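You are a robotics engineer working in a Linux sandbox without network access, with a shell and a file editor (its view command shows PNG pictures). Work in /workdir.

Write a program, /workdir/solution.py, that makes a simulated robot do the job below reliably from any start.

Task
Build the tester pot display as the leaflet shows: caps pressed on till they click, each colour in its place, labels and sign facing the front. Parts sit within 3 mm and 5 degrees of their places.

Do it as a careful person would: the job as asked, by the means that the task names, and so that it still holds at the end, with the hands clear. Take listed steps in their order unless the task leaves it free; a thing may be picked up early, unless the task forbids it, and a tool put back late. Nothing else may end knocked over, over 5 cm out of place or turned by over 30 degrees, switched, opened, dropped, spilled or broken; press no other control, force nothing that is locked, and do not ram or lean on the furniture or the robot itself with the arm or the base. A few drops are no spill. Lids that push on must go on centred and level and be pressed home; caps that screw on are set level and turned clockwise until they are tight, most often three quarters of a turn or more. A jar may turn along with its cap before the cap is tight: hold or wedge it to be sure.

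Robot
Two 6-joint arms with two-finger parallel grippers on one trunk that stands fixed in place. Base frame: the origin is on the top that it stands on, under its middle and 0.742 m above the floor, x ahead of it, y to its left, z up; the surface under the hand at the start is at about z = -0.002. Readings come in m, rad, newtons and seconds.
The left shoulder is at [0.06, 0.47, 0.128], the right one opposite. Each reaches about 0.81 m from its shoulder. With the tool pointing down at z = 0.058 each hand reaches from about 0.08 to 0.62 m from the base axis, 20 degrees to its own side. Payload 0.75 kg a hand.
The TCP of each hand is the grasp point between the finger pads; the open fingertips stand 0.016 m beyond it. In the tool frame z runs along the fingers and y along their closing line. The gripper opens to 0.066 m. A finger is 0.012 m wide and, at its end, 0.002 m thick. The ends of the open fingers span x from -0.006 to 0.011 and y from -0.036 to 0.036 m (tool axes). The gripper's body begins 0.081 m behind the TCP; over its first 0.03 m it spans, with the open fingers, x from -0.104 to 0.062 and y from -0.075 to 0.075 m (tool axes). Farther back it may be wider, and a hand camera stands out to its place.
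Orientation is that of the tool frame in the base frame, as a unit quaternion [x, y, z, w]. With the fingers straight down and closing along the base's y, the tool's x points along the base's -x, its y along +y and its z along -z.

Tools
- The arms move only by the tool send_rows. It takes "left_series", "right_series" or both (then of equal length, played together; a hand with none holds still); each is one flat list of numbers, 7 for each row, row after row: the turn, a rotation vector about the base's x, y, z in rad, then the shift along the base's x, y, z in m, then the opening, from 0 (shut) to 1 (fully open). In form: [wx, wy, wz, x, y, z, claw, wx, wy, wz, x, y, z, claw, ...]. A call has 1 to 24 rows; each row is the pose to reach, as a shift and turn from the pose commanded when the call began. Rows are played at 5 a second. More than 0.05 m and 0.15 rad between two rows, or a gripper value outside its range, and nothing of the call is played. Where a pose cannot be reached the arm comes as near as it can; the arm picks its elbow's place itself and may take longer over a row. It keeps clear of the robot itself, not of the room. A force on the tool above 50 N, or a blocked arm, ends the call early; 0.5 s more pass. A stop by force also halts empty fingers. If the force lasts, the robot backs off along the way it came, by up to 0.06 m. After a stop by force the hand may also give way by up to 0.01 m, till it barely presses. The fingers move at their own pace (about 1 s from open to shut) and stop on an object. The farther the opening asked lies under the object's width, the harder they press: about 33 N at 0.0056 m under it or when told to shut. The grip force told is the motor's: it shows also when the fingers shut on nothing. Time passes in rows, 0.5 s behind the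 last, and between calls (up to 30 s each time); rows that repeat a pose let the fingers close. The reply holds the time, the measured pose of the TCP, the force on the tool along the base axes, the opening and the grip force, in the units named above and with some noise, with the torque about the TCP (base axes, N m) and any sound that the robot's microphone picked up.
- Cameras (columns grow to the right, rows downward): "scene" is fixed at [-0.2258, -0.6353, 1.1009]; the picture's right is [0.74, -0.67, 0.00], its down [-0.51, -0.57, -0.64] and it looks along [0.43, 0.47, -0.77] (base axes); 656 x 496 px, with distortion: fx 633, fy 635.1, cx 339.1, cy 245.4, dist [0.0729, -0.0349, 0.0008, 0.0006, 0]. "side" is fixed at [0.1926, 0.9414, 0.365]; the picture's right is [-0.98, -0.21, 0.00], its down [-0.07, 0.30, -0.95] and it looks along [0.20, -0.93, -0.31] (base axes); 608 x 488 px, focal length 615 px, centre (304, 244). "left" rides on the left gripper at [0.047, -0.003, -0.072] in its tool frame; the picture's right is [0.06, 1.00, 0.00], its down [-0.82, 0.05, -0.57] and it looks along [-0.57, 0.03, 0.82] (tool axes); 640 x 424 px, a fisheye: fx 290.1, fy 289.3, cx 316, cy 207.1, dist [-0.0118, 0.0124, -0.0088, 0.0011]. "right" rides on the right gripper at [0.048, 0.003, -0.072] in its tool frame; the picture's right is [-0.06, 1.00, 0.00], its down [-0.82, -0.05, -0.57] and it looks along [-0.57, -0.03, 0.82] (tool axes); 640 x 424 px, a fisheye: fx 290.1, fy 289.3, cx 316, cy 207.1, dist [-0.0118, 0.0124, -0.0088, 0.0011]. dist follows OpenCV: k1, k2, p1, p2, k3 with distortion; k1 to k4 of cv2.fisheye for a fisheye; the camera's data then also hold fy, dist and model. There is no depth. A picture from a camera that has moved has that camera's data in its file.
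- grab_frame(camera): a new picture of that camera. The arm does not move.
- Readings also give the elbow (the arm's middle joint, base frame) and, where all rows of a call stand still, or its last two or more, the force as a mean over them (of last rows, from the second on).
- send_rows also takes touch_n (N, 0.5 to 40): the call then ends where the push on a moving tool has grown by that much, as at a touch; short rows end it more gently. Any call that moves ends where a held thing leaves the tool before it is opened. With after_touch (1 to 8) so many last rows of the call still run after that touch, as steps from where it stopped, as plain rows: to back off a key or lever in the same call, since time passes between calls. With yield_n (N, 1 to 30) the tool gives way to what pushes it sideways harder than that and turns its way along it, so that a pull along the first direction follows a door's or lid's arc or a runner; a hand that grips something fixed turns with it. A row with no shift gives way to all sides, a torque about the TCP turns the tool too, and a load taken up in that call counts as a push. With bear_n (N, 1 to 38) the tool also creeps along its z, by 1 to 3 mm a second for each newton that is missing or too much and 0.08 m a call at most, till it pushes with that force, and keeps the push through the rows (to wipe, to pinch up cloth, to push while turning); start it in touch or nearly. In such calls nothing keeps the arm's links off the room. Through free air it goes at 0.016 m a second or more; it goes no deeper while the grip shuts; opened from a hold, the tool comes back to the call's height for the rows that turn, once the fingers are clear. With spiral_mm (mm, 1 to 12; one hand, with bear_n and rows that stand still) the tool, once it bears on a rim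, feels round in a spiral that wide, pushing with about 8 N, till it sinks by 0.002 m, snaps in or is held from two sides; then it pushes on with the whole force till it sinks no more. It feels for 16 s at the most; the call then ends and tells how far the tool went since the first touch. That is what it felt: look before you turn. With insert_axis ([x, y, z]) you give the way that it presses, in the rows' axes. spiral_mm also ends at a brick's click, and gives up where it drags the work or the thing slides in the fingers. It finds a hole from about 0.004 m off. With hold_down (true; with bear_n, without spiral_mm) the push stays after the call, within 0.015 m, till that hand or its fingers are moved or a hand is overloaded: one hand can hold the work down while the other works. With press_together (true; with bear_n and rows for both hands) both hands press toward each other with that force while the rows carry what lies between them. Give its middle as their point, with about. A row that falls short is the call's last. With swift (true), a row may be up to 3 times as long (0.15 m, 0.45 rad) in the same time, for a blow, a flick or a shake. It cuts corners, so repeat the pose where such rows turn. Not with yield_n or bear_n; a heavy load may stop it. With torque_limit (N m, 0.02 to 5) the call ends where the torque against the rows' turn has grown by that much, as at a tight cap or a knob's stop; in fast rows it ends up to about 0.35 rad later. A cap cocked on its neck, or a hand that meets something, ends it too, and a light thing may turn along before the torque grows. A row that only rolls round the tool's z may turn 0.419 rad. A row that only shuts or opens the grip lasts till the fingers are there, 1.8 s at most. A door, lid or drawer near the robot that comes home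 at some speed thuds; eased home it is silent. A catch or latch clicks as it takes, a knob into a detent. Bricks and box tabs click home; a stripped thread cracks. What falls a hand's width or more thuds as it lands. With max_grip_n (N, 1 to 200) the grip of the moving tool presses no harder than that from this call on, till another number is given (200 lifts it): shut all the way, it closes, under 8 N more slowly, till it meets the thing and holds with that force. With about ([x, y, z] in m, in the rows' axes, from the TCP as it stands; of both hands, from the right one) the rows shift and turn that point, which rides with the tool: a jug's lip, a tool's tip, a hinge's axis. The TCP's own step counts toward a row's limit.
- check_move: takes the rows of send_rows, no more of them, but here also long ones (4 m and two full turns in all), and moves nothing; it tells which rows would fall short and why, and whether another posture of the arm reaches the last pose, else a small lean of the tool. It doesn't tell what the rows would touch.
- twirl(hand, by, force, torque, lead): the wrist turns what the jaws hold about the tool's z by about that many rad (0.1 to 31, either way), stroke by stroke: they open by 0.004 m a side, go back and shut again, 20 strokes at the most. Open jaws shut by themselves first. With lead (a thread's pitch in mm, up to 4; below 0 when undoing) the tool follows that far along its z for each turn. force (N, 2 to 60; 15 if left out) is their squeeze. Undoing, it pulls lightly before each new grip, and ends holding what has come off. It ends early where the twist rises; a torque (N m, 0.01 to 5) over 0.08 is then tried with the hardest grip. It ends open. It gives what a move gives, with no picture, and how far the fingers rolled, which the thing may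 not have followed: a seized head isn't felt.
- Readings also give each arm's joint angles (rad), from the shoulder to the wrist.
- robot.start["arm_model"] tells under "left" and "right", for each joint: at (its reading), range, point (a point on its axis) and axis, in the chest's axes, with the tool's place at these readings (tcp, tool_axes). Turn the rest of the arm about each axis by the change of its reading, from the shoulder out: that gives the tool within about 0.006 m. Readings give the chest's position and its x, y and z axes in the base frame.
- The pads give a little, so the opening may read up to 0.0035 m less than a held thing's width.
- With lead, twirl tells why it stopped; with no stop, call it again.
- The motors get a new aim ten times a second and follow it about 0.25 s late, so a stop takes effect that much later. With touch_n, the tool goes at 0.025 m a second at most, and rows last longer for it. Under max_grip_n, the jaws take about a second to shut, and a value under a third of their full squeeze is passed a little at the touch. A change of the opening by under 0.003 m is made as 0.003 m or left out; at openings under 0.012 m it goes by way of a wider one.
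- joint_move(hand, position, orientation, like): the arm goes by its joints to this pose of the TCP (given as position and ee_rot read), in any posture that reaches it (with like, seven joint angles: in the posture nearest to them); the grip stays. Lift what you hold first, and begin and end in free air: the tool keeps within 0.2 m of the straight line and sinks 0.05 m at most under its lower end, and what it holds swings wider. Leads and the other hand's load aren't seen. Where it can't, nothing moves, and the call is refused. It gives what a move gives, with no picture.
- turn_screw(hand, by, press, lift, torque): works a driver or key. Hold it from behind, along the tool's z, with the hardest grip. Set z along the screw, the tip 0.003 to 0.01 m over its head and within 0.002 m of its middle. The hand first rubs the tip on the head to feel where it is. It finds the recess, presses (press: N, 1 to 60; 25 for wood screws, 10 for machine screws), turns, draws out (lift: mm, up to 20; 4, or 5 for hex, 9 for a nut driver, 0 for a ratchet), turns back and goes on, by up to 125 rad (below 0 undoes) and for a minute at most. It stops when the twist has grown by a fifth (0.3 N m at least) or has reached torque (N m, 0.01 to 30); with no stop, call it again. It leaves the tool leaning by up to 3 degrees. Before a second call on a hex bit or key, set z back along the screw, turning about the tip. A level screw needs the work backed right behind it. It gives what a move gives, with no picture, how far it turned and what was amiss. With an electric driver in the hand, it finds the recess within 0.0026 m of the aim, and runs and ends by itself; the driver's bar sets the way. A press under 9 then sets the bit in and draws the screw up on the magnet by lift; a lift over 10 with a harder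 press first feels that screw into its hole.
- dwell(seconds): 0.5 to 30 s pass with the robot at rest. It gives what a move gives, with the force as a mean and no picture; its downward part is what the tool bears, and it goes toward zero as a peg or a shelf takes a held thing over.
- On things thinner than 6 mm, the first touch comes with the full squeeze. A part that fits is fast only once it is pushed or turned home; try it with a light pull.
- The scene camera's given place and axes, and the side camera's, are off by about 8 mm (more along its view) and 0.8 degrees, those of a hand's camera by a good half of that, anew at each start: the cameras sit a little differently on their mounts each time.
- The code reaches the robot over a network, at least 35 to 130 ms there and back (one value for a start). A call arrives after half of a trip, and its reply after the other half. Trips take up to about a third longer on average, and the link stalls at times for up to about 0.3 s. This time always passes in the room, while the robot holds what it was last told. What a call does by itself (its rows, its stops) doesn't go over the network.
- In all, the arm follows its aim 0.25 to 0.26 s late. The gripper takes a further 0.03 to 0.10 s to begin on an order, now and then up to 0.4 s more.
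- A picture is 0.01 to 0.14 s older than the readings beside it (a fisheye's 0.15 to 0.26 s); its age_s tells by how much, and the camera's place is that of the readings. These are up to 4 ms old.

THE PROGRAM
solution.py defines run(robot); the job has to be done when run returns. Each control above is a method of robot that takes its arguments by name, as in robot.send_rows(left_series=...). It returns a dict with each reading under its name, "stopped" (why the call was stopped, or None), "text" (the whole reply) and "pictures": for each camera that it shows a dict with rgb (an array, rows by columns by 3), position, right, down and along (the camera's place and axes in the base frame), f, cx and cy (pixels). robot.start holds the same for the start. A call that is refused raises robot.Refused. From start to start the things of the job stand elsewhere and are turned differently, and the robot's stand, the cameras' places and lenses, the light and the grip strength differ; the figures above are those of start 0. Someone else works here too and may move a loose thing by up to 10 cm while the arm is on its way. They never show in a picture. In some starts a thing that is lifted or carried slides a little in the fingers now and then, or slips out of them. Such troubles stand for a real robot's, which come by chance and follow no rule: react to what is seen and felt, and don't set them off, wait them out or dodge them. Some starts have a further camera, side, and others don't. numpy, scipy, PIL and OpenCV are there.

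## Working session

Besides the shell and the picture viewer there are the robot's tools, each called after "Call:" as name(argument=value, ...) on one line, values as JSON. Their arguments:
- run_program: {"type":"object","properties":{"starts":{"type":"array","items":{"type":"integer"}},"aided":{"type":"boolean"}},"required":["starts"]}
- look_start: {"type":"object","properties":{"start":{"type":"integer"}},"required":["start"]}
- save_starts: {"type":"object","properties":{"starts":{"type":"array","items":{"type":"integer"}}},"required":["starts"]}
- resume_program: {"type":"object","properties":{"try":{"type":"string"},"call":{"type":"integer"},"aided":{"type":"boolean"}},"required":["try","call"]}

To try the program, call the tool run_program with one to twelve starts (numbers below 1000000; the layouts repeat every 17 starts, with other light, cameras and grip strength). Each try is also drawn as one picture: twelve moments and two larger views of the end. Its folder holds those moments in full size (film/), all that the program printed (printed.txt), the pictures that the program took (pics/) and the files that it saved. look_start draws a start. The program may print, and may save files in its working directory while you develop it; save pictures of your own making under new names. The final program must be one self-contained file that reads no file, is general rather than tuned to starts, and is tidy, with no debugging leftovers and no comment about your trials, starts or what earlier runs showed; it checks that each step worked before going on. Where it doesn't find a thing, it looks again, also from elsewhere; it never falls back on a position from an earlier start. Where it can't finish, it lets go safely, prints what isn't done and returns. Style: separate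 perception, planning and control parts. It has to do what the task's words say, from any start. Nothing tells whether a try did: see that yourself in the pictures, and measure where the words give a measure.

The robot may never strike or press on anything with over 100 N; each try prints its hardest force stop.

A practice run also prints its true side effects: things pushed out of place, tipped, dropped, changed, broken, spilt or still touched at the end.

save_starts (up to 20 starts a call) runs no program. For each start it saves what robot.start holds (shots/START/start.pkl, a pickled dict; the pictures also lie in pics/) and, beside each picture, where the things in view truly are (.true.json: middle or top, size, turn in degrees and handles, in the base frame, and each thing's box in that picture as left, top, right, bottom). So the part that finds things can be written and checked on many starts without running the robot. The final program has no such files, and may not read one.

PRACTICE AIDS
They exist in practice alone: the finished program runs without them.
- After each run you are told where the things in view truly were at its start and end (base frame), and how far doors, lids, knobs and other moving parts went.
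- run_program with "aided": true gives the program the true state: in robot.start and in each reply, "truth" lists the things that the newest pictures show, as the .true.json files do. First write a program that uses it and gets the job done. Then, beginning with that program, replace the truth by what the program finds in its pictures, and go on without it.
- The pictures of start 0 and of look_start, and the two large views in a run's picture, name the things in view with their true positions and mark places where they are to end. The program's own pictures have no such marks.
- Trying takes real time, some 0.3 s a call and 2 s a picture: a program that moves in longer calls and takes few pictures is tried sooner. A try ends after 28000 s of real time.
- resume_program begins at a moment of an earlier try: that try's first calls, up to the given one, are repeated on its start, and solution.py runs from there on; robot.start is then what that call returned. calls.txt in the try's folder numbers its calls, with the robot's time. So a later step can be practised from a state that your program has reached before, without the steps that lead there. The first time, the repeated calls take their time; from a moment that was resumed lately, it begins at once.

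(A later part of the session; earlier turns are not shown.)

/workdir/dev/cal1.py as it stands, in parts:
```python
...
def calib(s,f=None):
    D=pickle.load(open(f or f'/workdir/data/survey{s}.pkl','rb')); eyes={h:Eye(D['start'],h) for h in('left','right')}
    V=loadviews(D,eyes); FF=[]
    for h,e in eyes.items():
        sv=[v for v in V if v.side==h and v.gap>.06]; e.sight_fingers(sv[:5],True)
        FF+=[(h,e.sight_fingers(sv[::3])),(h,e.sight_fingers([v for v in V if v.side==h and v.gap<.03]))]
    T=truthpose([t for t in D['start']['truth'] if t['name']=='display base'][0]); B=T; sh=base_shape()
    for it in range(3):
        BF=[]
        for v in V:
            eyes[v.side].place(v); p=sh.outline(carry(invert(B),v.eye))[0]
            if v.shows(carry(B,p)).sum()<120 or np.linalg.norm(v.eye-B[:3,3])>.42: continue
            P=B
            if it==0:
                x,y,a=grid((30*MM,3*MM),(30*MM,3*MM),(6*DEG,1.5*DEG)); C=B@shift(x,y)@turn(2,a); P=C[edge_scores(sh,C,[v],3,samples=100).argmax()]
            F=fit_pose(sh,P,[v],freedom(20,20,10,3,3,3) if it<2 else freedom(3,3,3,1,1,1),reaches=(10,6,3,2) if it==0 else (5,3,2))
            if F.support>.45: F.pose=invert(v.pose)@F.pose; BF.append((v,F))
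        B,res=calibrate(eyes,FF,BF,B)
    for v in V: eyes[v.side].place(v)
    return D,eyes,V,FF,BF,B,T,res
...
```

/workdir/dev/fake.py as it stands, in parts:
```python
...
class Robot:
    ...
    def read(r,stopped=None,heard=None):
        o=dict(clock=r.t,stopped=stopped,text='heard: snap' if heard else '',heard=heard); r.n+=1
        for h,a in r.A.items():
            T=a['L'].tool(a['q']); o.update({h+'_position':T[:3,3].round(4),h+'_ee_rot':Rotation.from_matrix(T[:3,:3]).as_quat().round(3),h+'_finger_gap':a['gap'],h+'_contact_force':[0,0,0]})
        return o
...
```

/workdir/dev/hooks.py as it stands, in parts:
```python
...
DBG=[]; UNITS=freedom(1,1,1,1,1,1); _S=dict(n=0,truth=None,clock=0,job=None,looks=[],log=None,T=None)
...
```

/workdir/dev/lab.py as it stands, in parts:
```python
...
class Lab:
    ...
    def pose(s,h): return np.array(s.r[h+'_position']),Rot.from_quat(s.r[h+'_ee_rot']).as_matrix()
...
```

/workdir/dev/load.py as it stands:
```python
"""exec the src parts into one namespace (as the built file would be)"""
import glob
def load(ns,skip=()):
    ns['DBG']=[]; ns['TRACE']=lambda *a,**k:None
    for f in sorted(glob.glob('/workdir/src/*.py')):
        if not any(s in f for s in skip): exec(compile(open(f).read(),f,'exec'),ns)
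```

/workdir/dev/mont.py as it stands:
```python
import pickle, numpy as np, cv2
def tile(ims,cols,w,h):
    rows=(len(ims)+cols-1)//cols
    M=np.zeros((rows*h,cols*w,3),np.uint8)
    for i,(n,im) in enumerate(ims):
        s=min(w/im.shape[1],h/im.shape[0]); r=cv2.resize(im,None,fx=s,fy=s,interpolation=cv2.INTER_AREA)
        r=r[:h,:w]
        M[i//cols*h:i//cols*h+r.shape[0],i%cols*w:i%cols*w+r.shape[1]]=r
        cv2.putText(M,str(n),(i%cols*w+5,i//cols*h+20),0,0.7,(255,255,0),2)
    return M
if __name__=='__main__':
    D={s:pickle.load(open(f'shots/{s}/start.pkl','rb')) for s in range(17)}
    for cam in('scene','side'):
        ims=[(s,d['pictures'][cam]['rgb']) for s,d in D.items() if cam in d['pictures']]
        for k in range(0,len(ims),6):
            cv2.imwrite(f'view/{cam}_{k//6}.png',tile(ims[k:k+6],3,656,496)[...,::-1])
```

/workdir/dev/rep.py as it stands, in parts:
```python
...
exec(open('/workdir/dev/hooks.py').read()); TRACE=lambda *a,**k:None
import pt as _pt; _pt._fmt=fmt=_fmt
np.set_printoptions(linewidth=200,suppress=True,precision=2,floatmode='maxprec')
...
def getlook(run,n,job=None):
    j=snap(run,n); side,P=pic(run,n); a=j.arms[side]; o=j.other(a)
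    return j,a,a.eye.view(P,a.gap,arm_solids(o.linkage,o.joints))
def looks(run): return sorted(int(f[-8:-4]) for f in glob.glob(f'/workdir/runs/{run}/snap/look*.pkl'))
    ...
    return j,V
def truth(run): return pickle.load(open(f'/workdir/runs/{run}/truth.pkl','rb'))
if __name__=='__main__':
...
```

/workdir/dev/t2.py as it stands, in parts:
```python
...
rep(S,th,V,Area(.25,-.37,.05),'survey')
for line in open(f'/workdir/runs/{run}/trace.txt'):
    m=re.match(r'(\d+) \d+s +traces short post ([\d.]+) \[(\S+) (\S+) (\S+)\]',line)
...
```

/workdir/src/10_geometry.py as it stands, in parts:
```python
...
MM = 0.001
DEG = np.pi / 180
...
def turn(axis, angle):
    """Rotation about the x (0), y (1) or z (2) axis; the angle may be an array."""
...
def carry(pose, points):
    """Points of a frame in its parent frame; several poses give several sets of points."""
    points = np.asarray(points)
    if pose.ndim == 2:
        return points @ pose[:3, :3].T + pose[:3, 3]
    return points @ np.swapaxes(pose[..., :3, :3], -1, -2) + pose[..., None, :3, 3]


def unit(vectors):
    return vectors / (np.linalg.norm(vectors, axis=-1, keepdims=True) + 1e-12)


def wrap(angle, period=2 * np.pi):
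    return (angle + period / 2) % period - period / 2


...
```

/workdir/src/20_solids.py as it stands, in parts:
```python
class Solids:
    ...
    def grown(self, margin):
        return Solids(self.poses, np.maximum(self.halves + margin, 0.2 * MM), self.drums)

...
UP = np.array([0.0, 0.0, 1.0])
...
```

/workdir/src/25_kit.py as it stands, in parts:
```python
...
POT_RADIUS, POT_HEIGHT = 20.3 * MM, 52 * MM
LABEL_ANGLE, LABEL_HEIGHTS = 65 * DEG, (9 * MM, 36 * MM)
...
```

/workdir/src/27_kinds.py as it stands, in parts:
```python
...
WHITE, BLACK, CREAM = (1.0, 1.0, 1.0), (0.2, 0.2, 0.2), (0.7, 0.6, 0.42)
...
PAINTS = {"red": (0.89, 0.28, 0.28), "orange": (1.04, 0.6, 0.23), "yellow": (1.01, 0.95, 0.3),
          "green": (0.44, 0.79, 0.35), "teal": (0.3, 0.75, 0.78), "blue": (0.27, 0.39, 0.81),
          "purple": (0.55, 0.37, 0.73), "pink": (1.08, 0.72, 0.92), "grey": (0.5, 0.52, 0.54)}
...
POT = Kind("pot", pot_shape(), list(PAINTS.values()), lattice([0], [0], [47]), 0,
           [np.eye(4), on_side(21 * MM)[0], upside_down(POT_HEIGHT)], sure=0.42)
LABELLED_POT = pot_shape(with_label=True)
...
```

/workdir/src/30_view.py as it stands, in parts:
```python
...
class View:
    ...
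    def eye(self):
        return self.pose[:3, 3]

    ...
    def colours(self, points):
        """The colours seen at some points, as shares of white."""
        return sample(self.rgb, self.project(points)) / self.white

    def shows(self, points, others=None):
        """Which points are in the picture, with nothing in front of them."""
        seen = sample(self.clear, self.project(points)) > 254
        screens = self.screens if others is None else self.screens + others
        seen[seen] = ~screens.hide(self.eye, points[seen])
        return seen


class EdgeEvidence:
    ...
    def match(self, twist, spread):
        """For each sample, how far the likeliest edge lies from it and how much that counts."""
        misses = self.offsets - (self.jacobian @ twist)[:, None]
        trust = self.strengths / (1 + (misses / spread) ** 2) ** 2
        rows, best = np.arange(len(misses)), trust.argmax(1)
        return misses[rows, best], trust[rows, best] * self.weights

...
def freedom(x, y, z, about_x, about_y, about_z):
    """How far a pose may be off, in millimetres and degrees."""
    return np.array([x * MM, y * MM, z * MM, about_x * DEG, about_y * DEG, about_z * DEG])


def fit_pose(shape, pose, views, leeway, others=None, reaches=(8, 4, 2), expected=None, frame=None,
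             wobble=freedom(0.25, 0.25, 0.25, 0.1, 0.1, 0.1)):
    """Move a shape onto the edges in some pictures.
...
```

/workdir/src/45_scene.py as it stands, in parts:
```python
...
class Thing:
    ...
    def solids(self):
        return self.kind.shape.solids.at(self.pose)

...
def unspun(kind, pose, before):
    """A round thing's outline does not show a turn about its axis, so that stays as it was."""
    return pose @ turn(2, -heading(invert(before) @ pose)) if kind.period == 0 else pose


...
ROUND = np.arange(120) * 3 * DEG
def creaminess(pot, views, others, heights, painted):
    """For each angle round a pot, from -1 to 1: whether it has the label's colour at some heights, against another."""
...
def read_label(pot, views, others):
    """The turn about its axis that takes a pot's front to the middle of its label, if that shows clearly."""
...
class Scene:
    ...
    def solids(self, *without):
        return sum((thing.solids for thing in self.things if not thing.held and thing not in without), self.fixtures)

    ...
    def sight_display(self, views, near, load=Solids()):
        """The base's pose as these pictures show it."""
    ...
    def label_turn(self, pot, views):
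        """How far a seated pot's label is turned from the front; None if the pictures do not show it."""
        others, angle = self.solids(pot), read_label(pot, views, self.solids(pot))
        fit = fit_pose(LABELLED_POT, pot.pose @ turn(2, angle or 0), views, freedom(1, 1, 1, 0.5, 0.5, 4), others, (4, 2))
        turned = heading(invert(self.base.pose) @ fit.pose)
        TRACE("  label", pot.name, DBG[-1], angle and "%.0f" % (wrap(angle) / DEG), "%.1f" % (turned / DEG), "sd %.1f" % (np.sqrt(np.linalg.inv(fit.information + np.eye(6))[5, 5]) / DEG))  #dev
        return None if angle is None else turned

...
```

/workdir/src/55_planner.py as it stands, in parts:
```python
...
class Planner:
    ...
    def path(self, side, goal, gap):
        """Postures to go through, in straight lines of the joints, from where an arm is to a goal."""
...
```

View /workdir/view/a.png

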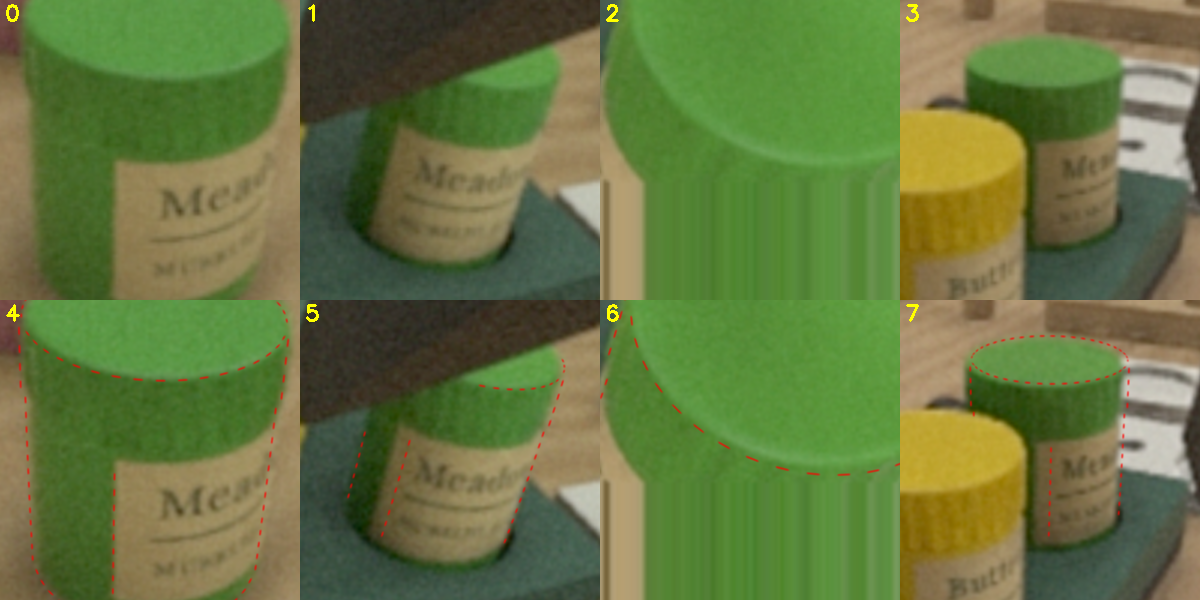

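```bash
cd /workdir/dev && cat > lb2.py <<'EOF'
"""collect label checks with truth -> data/labels.pkl"""
from rep import *
import re
out=[]
for d in sorted(glob.glob('/workdir/runs/03[2-9]_*'))+sorted(glob.glob('/workdir/runs/0[4-9]*')):
    run=os.path.basename(d)
    if not os.path.exists(d+'/trace.txt') or not os.path.exists(d+'/truth.pkl'): continue
    TT=dict(truth(run)[1]); L=looks(run)
    for l in open(d+'/trace.txt'):
        m=re.match(r'(\d+) \d+s   label (\w+)',l)
        if m:
            n,name=int(m[1]),m[2]; i=L.index(n); ns=L[i-2:i+1]; y=b=None
            for k in ns:
                for t in TT.get(k,[]):
                    if t['name'].startswith(name+' tester'): y=t
                    if t['name']=='display base': b=t
            out.append((run,tuple(ns),name,y,b))
print(out[0]); pickle.dump(out,open('../data/labels.pkl','wb')); print(len(out),sum(o[3] is not None for o in out))
EOF
python lb2.py
```

```text
('032_start0', (305, 309, 314), 'red', {'name': 'red tester pot', 'centre': [0.276, 0.19, 0.044], 'size': [0.041, 0.041, 0.052], 'yaw': -98.0, 'tilt': 0, 'foot_top_z': [0.018, 0.07]}, {'name': 'display base', 'centre': [0.322, 0.086, 0.011], 'size': [0.27, 0.186, 0.026], 'yaw': -98.0, 'tilt': 0, 'foot_top_z': [-0.002, 0.024]})
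163 129
```

```bash
cd /workdir/dev && cat > lb3.py <<'EOF'
from rep import *
import pt
D=pickle.load(open('../data/labels.pkl','rb')); cache={}; E=[]
for run,ns,name,y,b in D:
    if (run,ns) not in cache:
        cache.clear(); r=[getlook(run,n) for n in ns]; j=r[-1][0]; V=[x[2] for x in r]; j.scene.sight_display(V,[0,0,0]); cache[run,ns]=j,V
    j,V=cache[run,ns]; t=[t for t in j.scene.things if t.name==name][0]
    r=j.scene.label_turn(t,V); a=read_label(t,V,j.scene.solids(t)); m=pt.DBG[-1]
    tr=wrap((y['yaw']-b['yaw'])*DEG)/DEG if y else np.nan
    fit=fit_pose(LABELLED_POT,t.pose@turn(2,a or 0),V,freedom(1,1,1,.5,.5,4),j.scene.solids(t),(4,2)); sd=np.sqrt(np.linalg.inv(fit.information+np.eye(6))[5,5])/DEG
    e=np.nan if r is None else r/DEG; E.append((tr,e,m[2],sd))
    if r is None or abs(e-tr)>1.5 or m[2]<6 or abs(tr)>2.5: print(run,ns,name,'true %.0f est %.1f coarse %s margin %.1f sd %.1f'%(tr,e,a and round(wrap(a)/DEG),m[2],sd))
E=np.array(E); print('true sd',np.nanstd(E[:,0]),'mean',np.nanmean(E[:,0]),'err mean',np.nanmean(E[:,1]-E[:,0]),'sd',np.nanstd(E[:,1]-E[:,0]))
EOF
python lb3.py
```

```text
Traceback (most recent call last):
  File "/workdir/dev/lb3.py", line 6, in <module>
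    cache.clear(); r=[getlook(run,n) for n in ns]; j=r[-1][0]; V=[x[2] for x in r]; j.scene.sight_display(V,[0,0,0]); cache[run,ns]=j,V
                                                                                    ~~~~~~~~~~~~~~~~~~~~~^^^^^^^^^^^
  File "/workdir/src/45_scene.py", line 293, in sight_display
    TRACE("  display", "%.2f %.0f" % (fit.support, fit.amount), to_twist(invert(self.base.pose @ shift(*near)) @ fit.pose @ shift(*near)) / UNITS, fit.spread(near) / MM)  #dev
                                                                                                                                            ^^^^^
NameError: name 'UNITS' is not defined
```

```bash
cd /workdir/dev && sed -i 's/^import pt as _pt; _pt._fmt=fmt=_fmt/import pt as _pt; _pt._fmt=fmt=_fmt; _pt.UNITS=UNITS/' rep.py && python lb3.py
```

```text
032_start0 (305, 309, 314) red true 0 est 1.9 coarse 0.0 margin 4.8 sd 0.6
032_start2 (417, 421, 425) red true 1 est nan coarse None margin 0.0 sd 0.7
032_start2 (417, 421, 425) green true 0 est -2.2 coarse -3 margin 8.1 sd 0.6
032_start2 (759, 763, 767) teal true 1 est -0.1 coarse 0.0 margin 4.8 sd 0.5
032_start3 (304, 308, 312) red true -2 est -2.0 coarse -6 margin 3.7 sd 0.7
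032_start4 (845, 849, 853) red true -1 est -0.1 coarse 3 margin 5.7 sd 0.6
032_start8 (366, 370, 374) green true 0 est -1.3 coarse -3 margin 5.3 sd 0.9
032_start8 (707, 711, 716) blue true -4 est -3.9 coarse 0.0 margin 15.1 sd 0.4
033_start12 (919, 923, 928) orange true 3 est 2.7 coarse 3 margin 14.4 sd 0.4
033_start6 (636, 640, 645) teal true -3 est -3.2 coarse -3 margin 10.5 sd 0.4
033_start9 (813, 817, 822) teal true -3 est -2.2 coarse 0.0 margin 6.5 sd 0.4
035_start11 (344, 350, 355) red true -1 est 0.9 coarse 3 margin 7.4 sd 0.7
035_start11 (344, 350, 355) orange true -3 est -3.8 coarse -3 margin 13.8 sd 0.5
035_start11 (344, 350, 355) green true -7 est nan coarse None margin 2.8 sd 0.9
035_start12 (410, 414, 419) orange true 3 est 2.4 coarse 3 margin 13.3 sd 0.4
035_start13 (341, 345, 349) red true -1 est nan coarse None margin 1.8 sd 0.8
035_start15 (340, 344, 350) red true 1 est 83.4 coarse 84 margin 6.8 sd 1.4
035_start15 (340, 344, 350) green true 0 est nan coarse None margin 0.0 sd 57.2
035_start15 (388, 394, 398) red true -82 est -81.7 coarse -84 margin 7.8 sd 0.6
035_start15 (790, 796, 800) purple true 0 est 2.3 coarse 6 margin 6.8 sd 0.9
035_start16 (691, 695, 699) blue true -1 est -0.8 coarse 0.0 margin 5.9 sd 0.3
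035_start4 (357, 361, 365) red true -2 est 0.3 coarse 6 margin 5.4 sd 0.6
035_start8 (389, 393, 397) green true 0 est -0.4 coarse 9 margin 5.4 sd 0.8
true sd 7.257014741955955 mean -1.1007751937984476 err mean 0.7120167480563351 sd 7.370930911747523
```

```bash
cd /workdir/dev && python rep.py 035_start15 b 340 344 350 394 && cat ../src/55_planner.py
```

```text
# ======================================================================================
# Planning: grasps, staging places, viewpoints and paths
# ======================================================================================

@dataclass
class Transfer:
    """Pick a thing with one arm and take it to its goal, to a staging place, or to the other hand."""
    side: str
    hold: np.ndarray
    cost: float
    stage: np.ndarray = None
    other_hold: np.ndarray = None


class Planner:
    BACK_OFF, RISE = 50 * MM, 35 * MM

    def __init__(self, scene, arms):
        self.scene, self.arms = scene, arms
        self.random = np.random.default_rng(0)

    def obstacles(self, side, *without, right_now=False):
        """What an arm has to keep off. By the time it moves, the other arm is at home, unless that holds something."""
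        other = self.arms[OTHER_SIDE[side]]
        solids = self.scene.solids(*without) + self.scene.clutter
        if other.held and other.held not in without:
            solids += other.held.solids
        return solids + arm_solids(other.linkage, other.joints if other.held or right_now else other.home)

    # ---- how good a posture is

    def strain(self, side, tools):
        """Joint angles for tool poses, and a cost that grows toward the arm's limits."""
        linkage = self.arms[side].linkage
        joints = linkage.solve(tools)
        room = np.minimum(joints - linkage.LOWEST, linkage.HIGHEST - joints)
        cost = (np.maximum(1 - room / [0.3, 0.3, 0.45, 0.3, 0.3, 0.3], 0) ** 2).sum(-1) + (joints[..., 3] / 2.2) ** 2
        return joints, np.where(linkage.allows(joints), cost, np.inf)

    def clearance(self, side, joints, gap, obstacles, load=None):
        """Least distance of the arm, with any load's points, from the obstacles, the table and the robot itself."""
        linkage = self.arms[side].linkage
        upper, fore, tools = linkage.frames(joints)
        centres, radii = hand_balls(gap)
        fingers, hand = carry(tools, finger_points(gap)), carry(tools, centres)
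        forearm = carry(fore, np.linspace(0, linkage.FOREARM, 8)[:, None] * UP)
        upper_arm = carry(upper, np.linspace(0.05, 0.3, 6)[:, None] * UP)
        bodies = [(fingers, 0.0), (hand, radii), (forearm, 33 * MM)]
        bodies += [] if load is None else [(carry(tools, load), 0.0)]
        room = [obstacles.clearances(*body) for body in bodies]
        room += [(points[..., 2] - radius).min(1) - self.scene.table + (4 * MM if points is fingers else 0)
                 for points, radius in bodies]
        wide = centres[:, 0] < -0.05
        for link, body, radius in ((forearm[:, :6], hand[:, wide], 36 * MM), (upper_arm, hand, 55 * MM)):
            room.append(np.linalg.norm(link[:, None] - body[:, :, None], axis=-1).min((1, 2)) - radius)
        rail_ends = carry(tools, lattice([0], (-58, 58), [-60]))
        room.append(np.linalg.norm(rail_ends - linkage.shoulder + 28 * MM * UP, axis=-1).min(1) - 146 * MM)
        room.append(np.linalg.norm(rail_ends[..., :2], axis=-1).min(1) - 95 * MM)
        return np.min(room, 0)

    def hold_costs(self, side, thing, tools, gap, least=2.5 * MM):
        """Cost of each tool pose for taking or leaving a thing: with the way in, and the way up."""
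        shape, tools = tools.shape[:-2], tools.reshape(-1, 4, 4)
        obstacles = self.obstacles(side, thing)
        ways = [tools, tools @ shift(z=-self.BACK_OFF / 2), shift(z=self.RISE) @ tools, tools @ shift(z=-self.BACK_OFF)]
        postures = [self.strain(side, way) for way in ways]
        costs = np.max([cost for _, cost in postures], 0) + (np.arccos(-tools[:, 2, 2].clip(-1, 1)) / (75 * DEG)) ** 2
        room = np.full(len(tools), np.inf)
        for joints, _ in postures:
            live = np.flatnonzero(np.isfinite(costs) & (room > least))
            room[live] = np.minimum(room[live], self.clearance(side, joints[live], gap, obstacles))
        costs += 2 * np.maximum(1 - room / (12 * MM), 0) ** 2
        return np.where(room > least, costs, np.inf).reshape(shape)

    # ---- getting a thing from where it is to where it belongs

    def seat_costs(self, side, thing, tools, least=2.5 * MM):
        """Cost of each tool pose for leaving a thing. Over the display, the hand's camera should see the base."""
        base, eye = self.scene.base.pose, self.arms[side].eye
        marks = carry(invert(shift(z=self.RISE) @ tools.reshape(-1, 4, 4) @ eye.mount), carry(base, BASE.probes))
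        seen = (sample(eye.disc, eye.lens.project(marks)) > 0).mean(-1).reshape(tools.shape[:-2])
        over_base = np.linalg.norm(tools[..., :2, 3] - base[:2, 3], axis=-1) < BASE.reach
        blindness = 5 * over_base * np.maximum(1 - 2 * seen, 0) ** 2
        stretch = 3 * np.isinf(self.strain(side, shift(z=50 * MM) @ tools)[1])
        return self.hold_costs(side, thing, tools, GRIPS[thing.kind].narrow_gap, least) + blindness + stretch

    def opening(self, side, thing, hold):
        """How far to open the fingers for a pick: less where the room is tight."""
        grips = GRIPS[thing.kind]
        roomy = np.isfinite(self.hold_costs(side, thing, thing.pose @ hold, grips.open_gap))
        return grips.open_gap if roomy else grips.narrow_gap

    def transfer(self, thing, goal, shunned=()):
        """The best next pick for a thing; `shunned` lists (side, tool pose) of picks that have failed."""
        grips, starts, ends = GRIPS[thing.kind], {}, {}
        start = shift(z=0 if thing.upright else 2 * MM) @ thing.pose
        for side in self.arms:
            wide, narrow = (self.hold_costs(side, thing, start @ grips.holds, gap)
                            for gap in (grips.open_gap, grips.narrow_gap))
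            starts[side] = np.minimum(wide, narrow + 2) + grips.costs[:, None]
            for tool in (tool for failed_side, tool in shunned if failed_side == side):
                starts[side] += 3.0 * (np.abs(thing.pose @ grips.holds - tool).max((-1, -2)) < 0.3)
            ends[side] = self.seat_costs(side, thing, goal @ grips.settled(grips.holds)).min(1)
        blind = np.inf if thing.kind is POT and not thing.faced else 0
        plans = [self.choose(side, grips, starts[side] + ends[side][:, None] + blind) for side in self.arms]
        ends = {side: costs + grips.costs for side, costs in ends.items()}
        if min(plan.cost for plan in plans) > 4 and thing.kind not in (SIGN, ARCH):
            plans += self.stagings(thing, starts, ends)
        if min(plan.cost for plan in plans) > {SIGN: 4, ARCH: 4, CAP: np.inf}.get(thing.kind, 9):
            plans += self.hand_overs(thing, starts, ends)
        if min(plan.cost for plan in plans) == np.inf and len(grips.symmetries) > 2 and not thing.upright:
            plans += self.stagings(thing, starts, ends, lying=True)
        plan = min(plans, key=lambda each: each.cost)
        if not np.isfinite(plan.cost):
            raise Setback(f"no way was found to take the {thing.name} to its place")
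        return replace(plan, hold=invert(thing.pose) @ start @ plan.hold)

    @staticmethod
    def choose(side, grips, costs):
        return Transfer(side, grips.holds.reshape(-1, 4, 4)[costs.argmin()], costs.min())

    @staticmethod
    def best_rows(costs, count=24):
        return np.argsort(costs)[:min(count, np.isfinite(costs).sum())]

    def free_places(self, thing, lying=False, count=10):
        """Poses on the bare table, with room round them, as near as may be to both arms."""
        kind, spots = thing.kind, self.scene.bare_spots
        points = np.c_[spots, np.full(len(spots), self.scene.table + 12 * MM)]
        obstacles = self.scene.solids(thing) + self.scene.clutter
        room = obstacles.distance(points)
        far = np.array([np.linalg.norm(spots - arm.linkage.shoulder[:2], axis=1) for arm in self.arms.values()])
        unwanted = np.maximum(far.max(0), 0.52) + np.maximum(0.3 - far.min(0), 0) - 2 * np.minimum(room, 0.07)
        unwanted[(room < 35 * MM) | (spots[:, 0] < 70 * MM)] = np.inf
        yaws = np.arange(0, 360 / (1 if lying else len(GRIPS[kind].symmetries)), 15 if kind.period else 24) * DEG
        places = []
        while len(places) < count and np.isfinite(unwanted.min(initial=np.inf)):
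            spot = spots[unwanted.argmin()]
            unwanted[np.linalg.norm(spots - spot, axis=1) < 45 * MM] = np.inf
            poses = shift(*spot, self.scene.table) @ turn(2, yaws) @ kind.rests[lying]
            poses = poses[obstacles.clearances(carry(poses, kind.skin), 0.0) > 12 * MM]
            places += [poses] if len(poses) else []
        return np.concatenate(places) if places else np.zeros((0, 4, 4))

    def stagings(self, thing, starts, ends, lying=False):
        """Picks that set a thing on the table, where another grip or the other arm takes it on."""
        grips, places = GRIPS[thing.kind], self.free_places(thing, lying, 4 if lying else 10)
        first, second = {}, np.full(len(places), 12.0 if not thing.upright else np.inf)
        for side in self.arms:
            rows = self.best_rows(starts[side].min(1))
            leaving = self.hold_costs(side, thing, places[:, None, None] @ grips.holds[rows], grips.narrow_gap)
            first[side] = rows, leaving.min(2) + starts[side].min(1)[rows]
            rows = self.best_rows(ends[side])
            taking = self.hold_costs(side, thing, places[:, None, None] @ grips.holds[rows], grips.open_gap)
            second = np.minimum(second, (taking.min(2) + ends[side][rows]).min(1, initial=np.inf))
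        plans = []
        for side, (rows, costs) in first.items():
            costs = costs + second[:, None]
            if costs.size:
                place, row = np.unravel_index(costs.argmin(), costs.shape)
                hold = grips.holds[rows[row], starts[side][rows[row]].argmin()]
                plans.append(Transfer(side, hold, 2.5 + 0.7 * costs.min(), places[place]))
        return plans

    def place_aside(self, side):
        """A place for the thing that an arm holds: on the table, or else where it was taken from."""
        arm, thing = self.arms[side], self.arms[side].held
        grips, places = GRIPS[thing.kind], np.r_[[thing.origin], self.free_places(thing)]
        costs = self.hold_costs(side, thing, places[:, None] @ grips.symmetries @ arm.hold, grips.narrow_gap, least=0)
        costs[0] += -20 if thing.kind is SIGN else 20
        if not np.isfinite(costs.min()):
            raise Setback(f"there is no place to put the {thing.name} aside")
        return places[costs.min(1).argmin()]

    def meeting_places(self, thing):
        """Poses in the air between the arms; for a thing that has to be turned over, also on its side."""
        pitches = (0,) if thing.upright else both_ways(0, 45, 90)
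        x, y, z, yaw, pitch = combinations((0.2, 0.3), (-0.15, 0, 0.15), (0.2, 0.26), range(0, 360, 30), pitches)
        places = shift(x, y, z) @ turn(2, yaw * DEG) @ turn(1, pitch * DEG)
        places = places[self.scene.solids(thing).clearances(carry(places, thing.kind.skin), 0.0) > 25 * MM]
        return self.random.permutation(places)[:200]

    @staticmethod
    def hand_distances(first, second, gap):
        """How far apart two hands are, for each pair out of two lists of holds."""
        centres, radii = hand_balls(gap)
        points = np.r_[centres, finger_points(gap)]
        radii = np.r_[radii + 5 * MM, np.full(len(points) - len(radii), 2 * MM)]
        return np.array([[(cdist(one, other) - radii - radii[:, None]).min() for other in carry(second, points)]
                         for one in carry(first, points)])

    def hand_overs(self, thing, starts, ends):
        """Picks that bring a thing to where the other hand can take it in the air."""
        grips, places, plans = GRIPS[thing.kind], self.meeting_places(thing), []
        options = grips.holds.reshape(-1, 4, 4)
        for giver, taker in itertools.permutations(self.arms):
            start, end = starts[giver].ravel(), np.repeat(ends[taker], len(grips.symmetries))
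            given, taken = self.best_rows(start, 60), self.best_rows(end + self.random.random(len(end)), 60)
            if not len(given) or not len(taken) or not len(places):
                continue
            apart = self.hand_distances(options[given], options[taken], grips.width)
            giving, taking = (self.hold_costs(side, thing, places[:, None] @ options[rows], grips.open_gap) + costs[rows]
                              for side, rows, costs in ((giver, given, start), (taker, taken, end)))
            costs = giving[:, :, None] + taking[:, None] + np.where(apart > 6 * MM, 20 * MM / np.abs(apart), np.inf)
            place, first, second = np.unravel_index(costs.argmin(), costs.shape)
            plans.append(Transfer(giver, options[given[first]], 3 + 0.7 * costs.min(), places[place],
                                  options[taken[second]]))
        return plans

    def placing(self, side, thing, hold, goal):
        """Of the poses that look like the goal, the one that this hold reaches best."""
        goals = goal @ GRIPS[thing.kind].symmetries
        costs = self.seat_costs(side, thing, goals @ hold, least=-MM)
        swing = np.abs(self.arms[side].linkage.solve(goals @ hold) - self.arms[side].joints).max(1)
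        if not np.isfinite(costs.min()):
            raise Setback(f"the {thing.name} cannot be set down from this hold")
        return goals[(costs + 0.1 * swing).argmin()]

    def pressing(self, cap):
        """The arm, the tool's pose on a cap and the point of the shut fingertips with which to press it."""
        way, tilt = combinations(range(0, 360, 15), both_ways(0, 10, 20, 30, 42)) * DEG
        tips = np.c_[3.6 - 3.9 * np.sign(-tilt), 0 * tilt, np.full(len(tilt), 16.4)] * MM
        holds = shift(z=CAP_HEIGHT) @ turn(2, way) @ turn(1, -tilt) @ DOWNWARD @ shift(*-tips.T)
        costs = {side: self.hold_costs(side, cap, cap.pose @ holds, 0.0) + (tilt / (30 * DEG)) ** 2 + 0.3 * arm.parked
                 + 0.1 * np.abs(arm.linkage.solve(cap.pose @ holds) - arm.joints).max(1) for side, arm in self.arms.items()}
        side = min(costs, key=lambda each: costs[each].min())
        if not np.isfinite(costs[side].min()):
            raise Setback("the cap cannot be reached for pressing")
        return side, holds[costs[side].argmin()], tips[costs[side].argmin()]

    # ---- looking

    def viewpoint(self, points, distance, normals=None, earlier=(), without=()):
        """An arm and a posture from which its camera sees most of some points, from a new direction."""
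        target, options = points.mean(0), []
        way, tilt, reach = combinations(range(0, 360, 15), (0, 18, 36, 52), (1, 1.3, 1.7))
        busy = sum((arm_solids(arm.linkage, arm.joints) for arm in self.arms.values() if arm.held), Solids())
        hiding = self.scene.solids(*without) + busy
        unseen = box([0, -1, -1], [1, 1, max((thing.kind.height for thing in self.scene.lost), default=-0.1)])
        for side in [side for side, arm in self.arms.items() if not arm.held]:
            arm = self.arms[side]
            sight = arm.eye.mount[:3, 3] + distance * reach[:, None] * [-np.sin(17 * DEG), 0, np.cos(17 * DEG)]
            tools = shift(*target) @ turn(2, way * DEG) @ turn(1, -tilt * DEG) @ DOWNWARD @ shift(*-sight.T)
            joints, costs = self.strain(side, tools)
            costs += 1.5 * (reach - 1) + ((tilt - 22) / 45) ** 2 + 0.15 * np.abs(joints - arm.joints).max(1)
            costs += 0.6 * arm.parked
            eyes = (tools @ arm.eye.mount)[:, :3, 3]
            for view in earlier:
                costs += 3 * np.maximum(unit(eyes - target) @ unit(view.eye - target) - 0.6, 0) / 0.4
            live, obstacles = self.best_rows(costs, 120), self.obstacles(side) + unseen + busy.at(shift(z=-45 * MM))
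            for index in live[self.clearance(side, joints[live], FULL_GAP, obstacles) > 18 * MM]:
                seen = ~hiding.hide(eyes[index], points) * 1.0
                if normals is not None:
                    seen *= np.clip(2 * (unit(eyes[index] - points) * normals).sum(1) - 0.2, 0, 1)
                options.append((costs[index] + 5 * (1 - seen.mean()), side, joints[index]))
        if not options:
            raise Setback("no camera can be brought near that place")
        return min(options, key=lambda option: option[0])[1:]

    # ---- moving

    def raised(self, side, joints, height):
        linkage = self.arms[side].linkage
        lifted = linkage.solve(shift(z=height) @ linkage.tool(joints))
        return lifted if linkage.allows(lifted) else joints + np.array([0, -2.5, 1, 0, 0.5, 0]) * height

    def path(self, side, goal, gap):
        """Postures to go through, in straight lines of the joints, from where an arm is to a goal."""
        arm, obstacles = self.arms[side], self.obstacles(side, right_now=True)
        load = carry(invert(arm.hold), arm.held.kind.skin) if arm.held else None
        start, heights = arm.joints, (0, 0.04, 0.09, 0.15, 0.22)
        ends = self.clearance(side, np.array([start, goal]), gap, obstacles, load)
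        routes = [[self.raised(side, end, height) for end, height in ((start, first), (goal, second)) if height]
                  for first, second in itertools.product(heights, heights)]
        for count in range(150):
            first, second = (self.raised(side, end, self.random.choice(heights)) for end in (start, goal))
            middle = first + self.random.random(6) * (second - first) + self.random.normal([0, -0.3, 0, 0, 0, 0], 0.35)
            routes.append([first, middle, second])
        routes = [np.array([start, *vias, goal]) for vias in routes if all(arm.linkage.allows(via) for via in vias)]
        weights = np.array([1, 1, 1, 0.5, 0.5, 0.4])
        routes.sort(key=lambda each: (np.abs(np.diff(each, axis=0) * weights).max(1) + 0.3).sum())
        for berth, route in itertools.product((22 * MM, 9 * MM), routes):
            joints = np.vstack([np.linspace(a, b, int(np.abs((b - a) * weights).max() / 0.025) + 2)
                                for a, b in zip(route, route[1:])])
            steps = np.abs(np.diff(joints, axis=0) * weights).max(1) * 0.4
            run = np.r_[0, np.cumsum(steps)]
            margin = (np.minimum(ends[0] + 0.12 * run, ends[1] + 0.12 * (run[-1] - run)) - 2 * MM).clip(None, berth)
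            if all((self.clearance(side, joints[part], gap, obstacles, load) >= margin[part]).all()
                   for part in (slice(0, None, 5), slice(None))):
                return [via for before, via in zip(route, route[1:]) if np.abs(via - before).max() > 1e-3]
        raise Setback(f"no clear way was found for the {side} arm")
```

View /workdir/view/a.png

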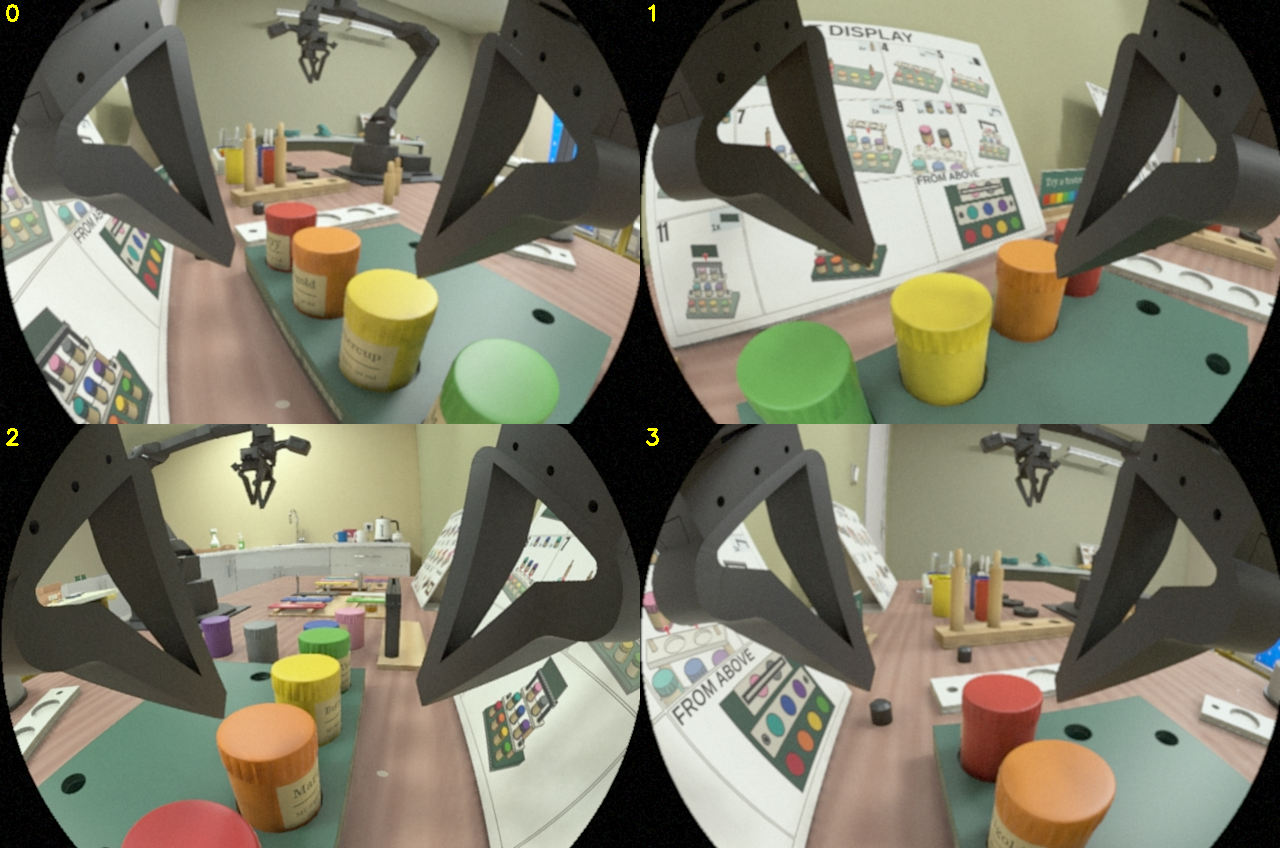

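```bash
cd /workdir/dev && sed -n 1,95p ../src/42_calibration.py
```

```text
# ======================================================================================
# Perception: calibration of the arms and their cameras
# ======================================================================================

def pose_of(picture):
    axes = np.array([picture["right"], picture["down"], picture["along"]], float).T
    left, _, right = np.linalg.svd(axes)
    return make_pose(left @ right, picture["position"])


def tool_reading(reading, side):
    return make_pose(Rotation.from_quat(reading[side + "_ee_rot"]).as_matrix(), reading[side + "_position"])


class Eye:
    """A hand camera, with the errors of its arm: joint readings (6), camera mount (6), stand (5)."""

    STEADY = freedom(0.25, 0.1, 0.5, 0.1, 0.1, 0.2)
    LIKELY_ERRORS = np.r_[np.array([1, 1, 1, 2.5, 2.5, 2.5]) * DEG, freedom(4, 4, 7, 0.5, 0.5, 0.5),
                          freedom(4, 4, 2, 0.5, 0.5, 0)[:5]]

    def __init__(self, start, side):
        self.side, self.stated_linkage = side, Linkage(side)
        picture = start["pictures"][side]
        self.lens = Lens(picture)
        self.stated_mount, self.mounts_read = invert(tool_reading(start, side)) @ pose_of(picture), 1
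        self.errors = np.zeros(17)
        self.disc = np.uint8(self.lens.rays[..., 2] > np.cos(Lens.FIELD)) * 255
        self.masks = {}
        self.white, self.table = np.full(3, 220, np.float32), np.array(WOOD)

    @property
    def offsets(self):
        return self.errors[:6]

    @property
    def mount(self):
        return self.stated_mount @ from_twist(self.errors[6:12])

    @property
    def linkage(self):
        return Linkage(self.side, self.errors[12:])

    def clear_of_fingers(self, gap):
        key = (round(gap / MM), *np.round(self.errors[6:9] / MM))
        if key not in self.masks:
            self.masks = dict(list(self.masks.items())[-12:])
            self.masks[key] = self.disc.copy()
            for hull in finger_hulls(gap):
                self.masks[key][self.lens.covered(carry(invert(self.mount), hull), 0.014)] = 0
        return self.masks[key]

    def read_mount(self, picture, joints):
        """Average the camera's stated place on the hand over all pictures; each reading is rounded."""
        self.mounts_read += 1
        change = to_twist(invert(self.stated_linkage.tool(joints) @ self.stated_mount) @ pose_of(picture))
        self.stated_mount = self.stated_mount @ from_twist(change / self.mounts_read)

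    def view(self, picture, gap, screens):
        joints = self.stated_linkage.solve(pose_of(picture) @ invert(self.stated_mount))
        screens = screens + arm_solids(self.linkage, joints, with_hand=False)
        return self.place(View(self.side, self.lens, np.asarray(picture["rgb"]), joints, gap, screens=screens))

    def place(self, view):
        """Give a view the camera pose that follows from the errors known so far."""
        view.tool = self.linkage.tool(view.read_joints + self.offsets)
        view.pose = view.tool @ self.mount
        view.clear, view.white, view.table = self.clear_of_fingers(view.gap), self.white, self.table
        return view

    def balance(self, views):
        """Take the lightest of the nearly colourless pixels for white, and note the table's colour."""
        pixels = np.concatenate([view.rgb[::4, ::4][view.clear[::4, ::4] > 0] for view in views])
        pixels = pixels[(pixels.max(1) < 250) & (pixels.min(1) > 0.75 * pixels.max(1))]
        self.white = np.median(pixels[pixels.min(1) >= np.percentile(pixels.min(1), 85)], 0).astype(np.float32)
        points = lattice(range(120, 520, 15), range(-560, 560, 15), [0])
        pixels = np.concatenate([sample(view.rgb, view.project(points[view.shows(points)])) for view in views])
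        self.table = np.median(pixels, 0) / self.white

    def sight_fingers(self, views, search=False):
        """Fit the fingers' edges in pictures of one opening; gives their pose in the camera's frame."""
        mount, shape, pose = self.mount, finger_shape(views[0].gap), np.eye(4)
        close_ups = [View(self.side, self.lens, view.rgb, None, view.gap, mount, clear=self.disc) for view in views]
        if search:
            trials = shift(*grid((12 * MM, 2 * MM), (12 * MM, 2 * MM), (22 * MM, 2 * MM)))
            pose = trials[edge_scores(shape, trials, close_ups, blur=5, samples=60).argmax()]
        fit = fit_pose(shape, pose, close_ups, freedom(6, 6, 10, 0.6, 0.6, 0.6), reaches=(14, 8, 4, 2),
                       expected=np.eye(4), frame=mount, wobble=self.STEADY * np.sqrt(len(views)))
        if search:
            self.errors[6:12] = to_twist(invert(self.stated_mount) @ invert(fit.pose) @ mount)
        fit.pose = invert(mount) @ fit.pose
        return fit
```

```bash
cd /workdir/dev && cat > lb4.py <<'EOF'
from rep import *
import pt
D=pickle.load(open('../data/labels.pkl','rb')); cache={}; E={}
def cream(pot, views, others, heights, painted,off,a,b):
    out = np.c_[np.sin(ROUND), -np.cos(ROUND), 0 * ROUND]
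    label, weight = np.zeros(len(ROUND)), np.zeros(len(ROUND))
    tint = unit(np.add(CREAM, off)) - unit(np.add(PAINTS[pot.name], off))
    for view in views:
        plain = carry(pot.pose, 21.8 * MM * out + painted * MM * UP)
        facing = (unit(view.eye - plain) * (out @ pot.pose[:3, :3].T)).sum(1)
        trust = np.clip(facing - 0.25, 0, 0.4) * view.shows(plain, others) / np.linalg.norm(view.eye - pot.middle)
        paint = unit(view.colours(plain) + off)
        for height in heights:
            ring = carry(pot.pose, POT_RADIUS * out + height * MM * UP)
            share = (unit(view.colours(ring) + off) - paint) @ tint / (tint @ tint)
            seen = trust * view.shows(ring, others)
            label, weight = label + seen * np.clip(a * (share - b), -1, 1), weight + seen
    return label / (weight + 0.5)
window = np.where(np.abs(wrap(ROUND[:, None] - ROUND)) < LABEL_ANGLE, 1, -1)
for run,ns,name,y,b in D:
    if (run,ns) not in cache:
        cache.clear(); r=[getlook(run,n) for n in ns]; j=r[-1][0]; V=[x[2] for x in r]; j.scene.sight_display(V,[0,0,0]); cache[run,ns]=j,V
    j,V=cache[run,ns]; t=[t for t in j.scene.things if t.name==name][0]
    tr=wrap((y['yaw']-b['yaw'])*DEG) if y else 0
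    p0=t.pose; p1=unspun(POT,fit_pose(POT.shape,p0,V,freedom(1,1,1,.5,.5,1),j.scene.solids(t)).pose,p0)
    for key in [(0,0,.1,4,.45),(1,0,.1,4,.45),(1,2,.1,4,.45),(1,2,.03,4,.45),(1,2,.03,6,.45),(1,2,.03,6,.35),(1,2,.01,6,.4)]:
        t.pose=p1 if key[0] else p0
        sc=window@cream(t,V,j.scene.solids(t).grown(key[1]*MM),(13,19,27,32),44,*key[2:]); k=sc.argmax(); m=sc[k]-sc[np.abs(wrap(ROUND-ROUND[k]))>14*DEG].max()
        E.setdefault(key,[]).append((wrap(ROUND[k]-tr)/DEG,m))
    t.pose=p0
for key,e in E.items():
    e=np.array(e); ok=e[:,1]>3; print(key,'none',(~ok).sum(),'margin pct',np.percentile(e[:,1],[5,20,50]),'err sd %.1f'%e[ok&(abs(e[:,0])<20),0].std(),'bad',[(round(a),round(m)) for a,m in e[ok&(abs(e[:,0])>5.5)]])
EOF
python lb4.py
```

```text
(0, 0, 0.1, 4, 0.45) none 4 margin pct [ 5.37  7.76 12.71] err sd 2.7 bad [(6, 13), (-6, 10), (-6, 8), (-6, 15), (6, 11), (83, 7), (6, 7), (8, 5), (-6, 10), (9, 5), (6, 8)]
(1, 0, 0.1, 4, 0.45) none 4 margin pct [ 5.84  8.26 12.6 ] err sd 2.0 bad [(-8, 4), (6, 8), (77, 6), (-7, 4)]
(1, 2, 0.1, 4, 0.45) none 4 margin pct [ 5.85  8.27 12.6 ] err sd 2.0 bad [(-8, 4), (6, 8), (77, 6), (-7, 4)]
(1, 2, 0.03, 4, 0.45) none 4 margin pct [ 5.99  8.59 12.45] err sd 2.0 bad [(-8, 4), (6, 8), (77, 6), (-7, 4)]
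(1, 2, 0.03, 6, 0.45) none 4 margin pct [ 6.14  8.49 11.78] err sd 2.2 bad [(-8, 4), (6, 8), (77, 6), (-7, 5)]
(1, 2, 0.03, 6, 0.35) none 4 margin pct [ 5.43  8.39 10.57] err sd 2.5 bad [(6, 9), (7, 8), (77, 5), (6, 8)]
(1, 2, 0.01, 6, 0.4) none 4 margin pct [ 6.13  8.4  11.33] err sd 2.2 bad [(6, 9), (77, 6)]
```

```bash
cd /workdir/dev && cat > lb5.py <<'EOF'
from rep import *
for run,ns,name in(('035_start15',(340,344,350),'red'),('035_start11',(344,350,355),'green'),('032_start2',(417,421,425),'red'),('035_start13',(341,345,349),'red')):
    r=[getlook(run,n) for n in ns]; j=r[-1][0]; V=[x[2] for x in r]; t=[t for t in j.scene.things if t.name==name][0]
    for v in V:
        c=np.roll(creaminess(t,[v],j.scene.solids(t),(13,19,27,32),44),60)
        print(''.join('#' if x>.6 else '+' if x>.1 else '_' if x<-.6 else '-' if x<-.1 else ' ' for x in c),'|',name)
    print(' '*38+'['+' '*42+']')
EOF
python lb5.py
```

```text
                                                             ____-+################ -+#                                  | red
                                                                                                                         | red
                                                                                                                         | red
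                                      [                                          ]
                                       ##########################+-__-                                                   | green
                                                  +####                                                                  | green
                                #++#####################+--_-                                                            | green
                                      [                                          ]
                                                     +############################                                       | red
                                                                                                                         | red
-__-                                                                                       --___-__-___________________- | red
                                      [                                          ]
                                                                                                                         | red
                                                                #########+_-                                             | red
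                                                                                     -________------__--___              | red
                                      [                                          ]
```

```bash
cd /workdir/dev && python - <<'EOF'
s=open('lb4.py').read()
s=s.replace('painted,off,a,b):','painted,off,a,b,th,reg,rad,flat):').replace('21.8 * MM','rad * MM').replace('np.clip(facing - 0.25, 0, 0.4)','np.clip(np.minimum(facing - th,facing/max(facing.max(),.1)-flat), 0, 0.4)').replace('weight + 0.5','weight + reg')
i=s.index('for key in [')+11; k=s.index(']:',i)+1
s=s[:i]+'[(1,1,.05,4,.45,th,reg,rad,fl) for th,reg,rad,fl in[(.25,.5,21.8,0),(.25,2,21.8,0),(.25,2,21.,0),(.35,2,21.,0),(.25,.5,21.,.5),(.25,2,21.,.5),(.25,2,21.,.6),(.2,1,21.,.55)]]'+s[k:]
open('lb4.py','w').write(s)
EOF
python lb4.py
```

```text
(1, 1, 0.05, 4, 0.45, 0.25, 0.5, 21.8, 0) none 4 margin pct [ 6.14  8.43 12.6 ] err sd 2.1 bad [(-8, 4), (6, 8), (77, 6), (-7, 4)]
(1, 1, 0.05, 4, 0.45, 0.25, 2, 21.8, 0) none 5 margin pct [ 4.29  7.16 10.48] err sd 2.0 bad [(6, 7), (77, 3), (-7, 3)]
(1, 1, 0.05, 4, 0.45, 0.25, 2, 21.0, 0) none 6 margin pct [ 5.12  6.99 10.41] err sd 2.0 bad [(6, 7)]
(1, 1, 0.05, 4, 0.45, 0.35, 2, 21.0, 0) none 11 margin pct [2.32 7.07 9.23] err sd 2.0 bad [(6, 7)]
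(1, 1, 0.05, 4, 0.45, 0.25, 0.5, 21.0, 0.5) none 13 margin pct [ 0.07  7.94 10.92] err sd 2.0 bad [(6, 8)]
(1, 1, 0.05, 4, 0.45, 0.25, 2, 21.0, 0.5) none 14 margin pct [0.03 6.8  8.78] err sd 2.0 bad [(6, 7)]
(1, 1, 0.05, 4, 0.45, 0.25, 2, 21.0, 0.6) none 18 margin pct [0.   6.49 8.02] err sd 2.0 bad []
(1, 1, 0.05, 4, 0.45, 0.2, 1, 21.0, 0.55) none 15 margin pct [0.   7.38 9.48] err sd 1.9 bad []
```

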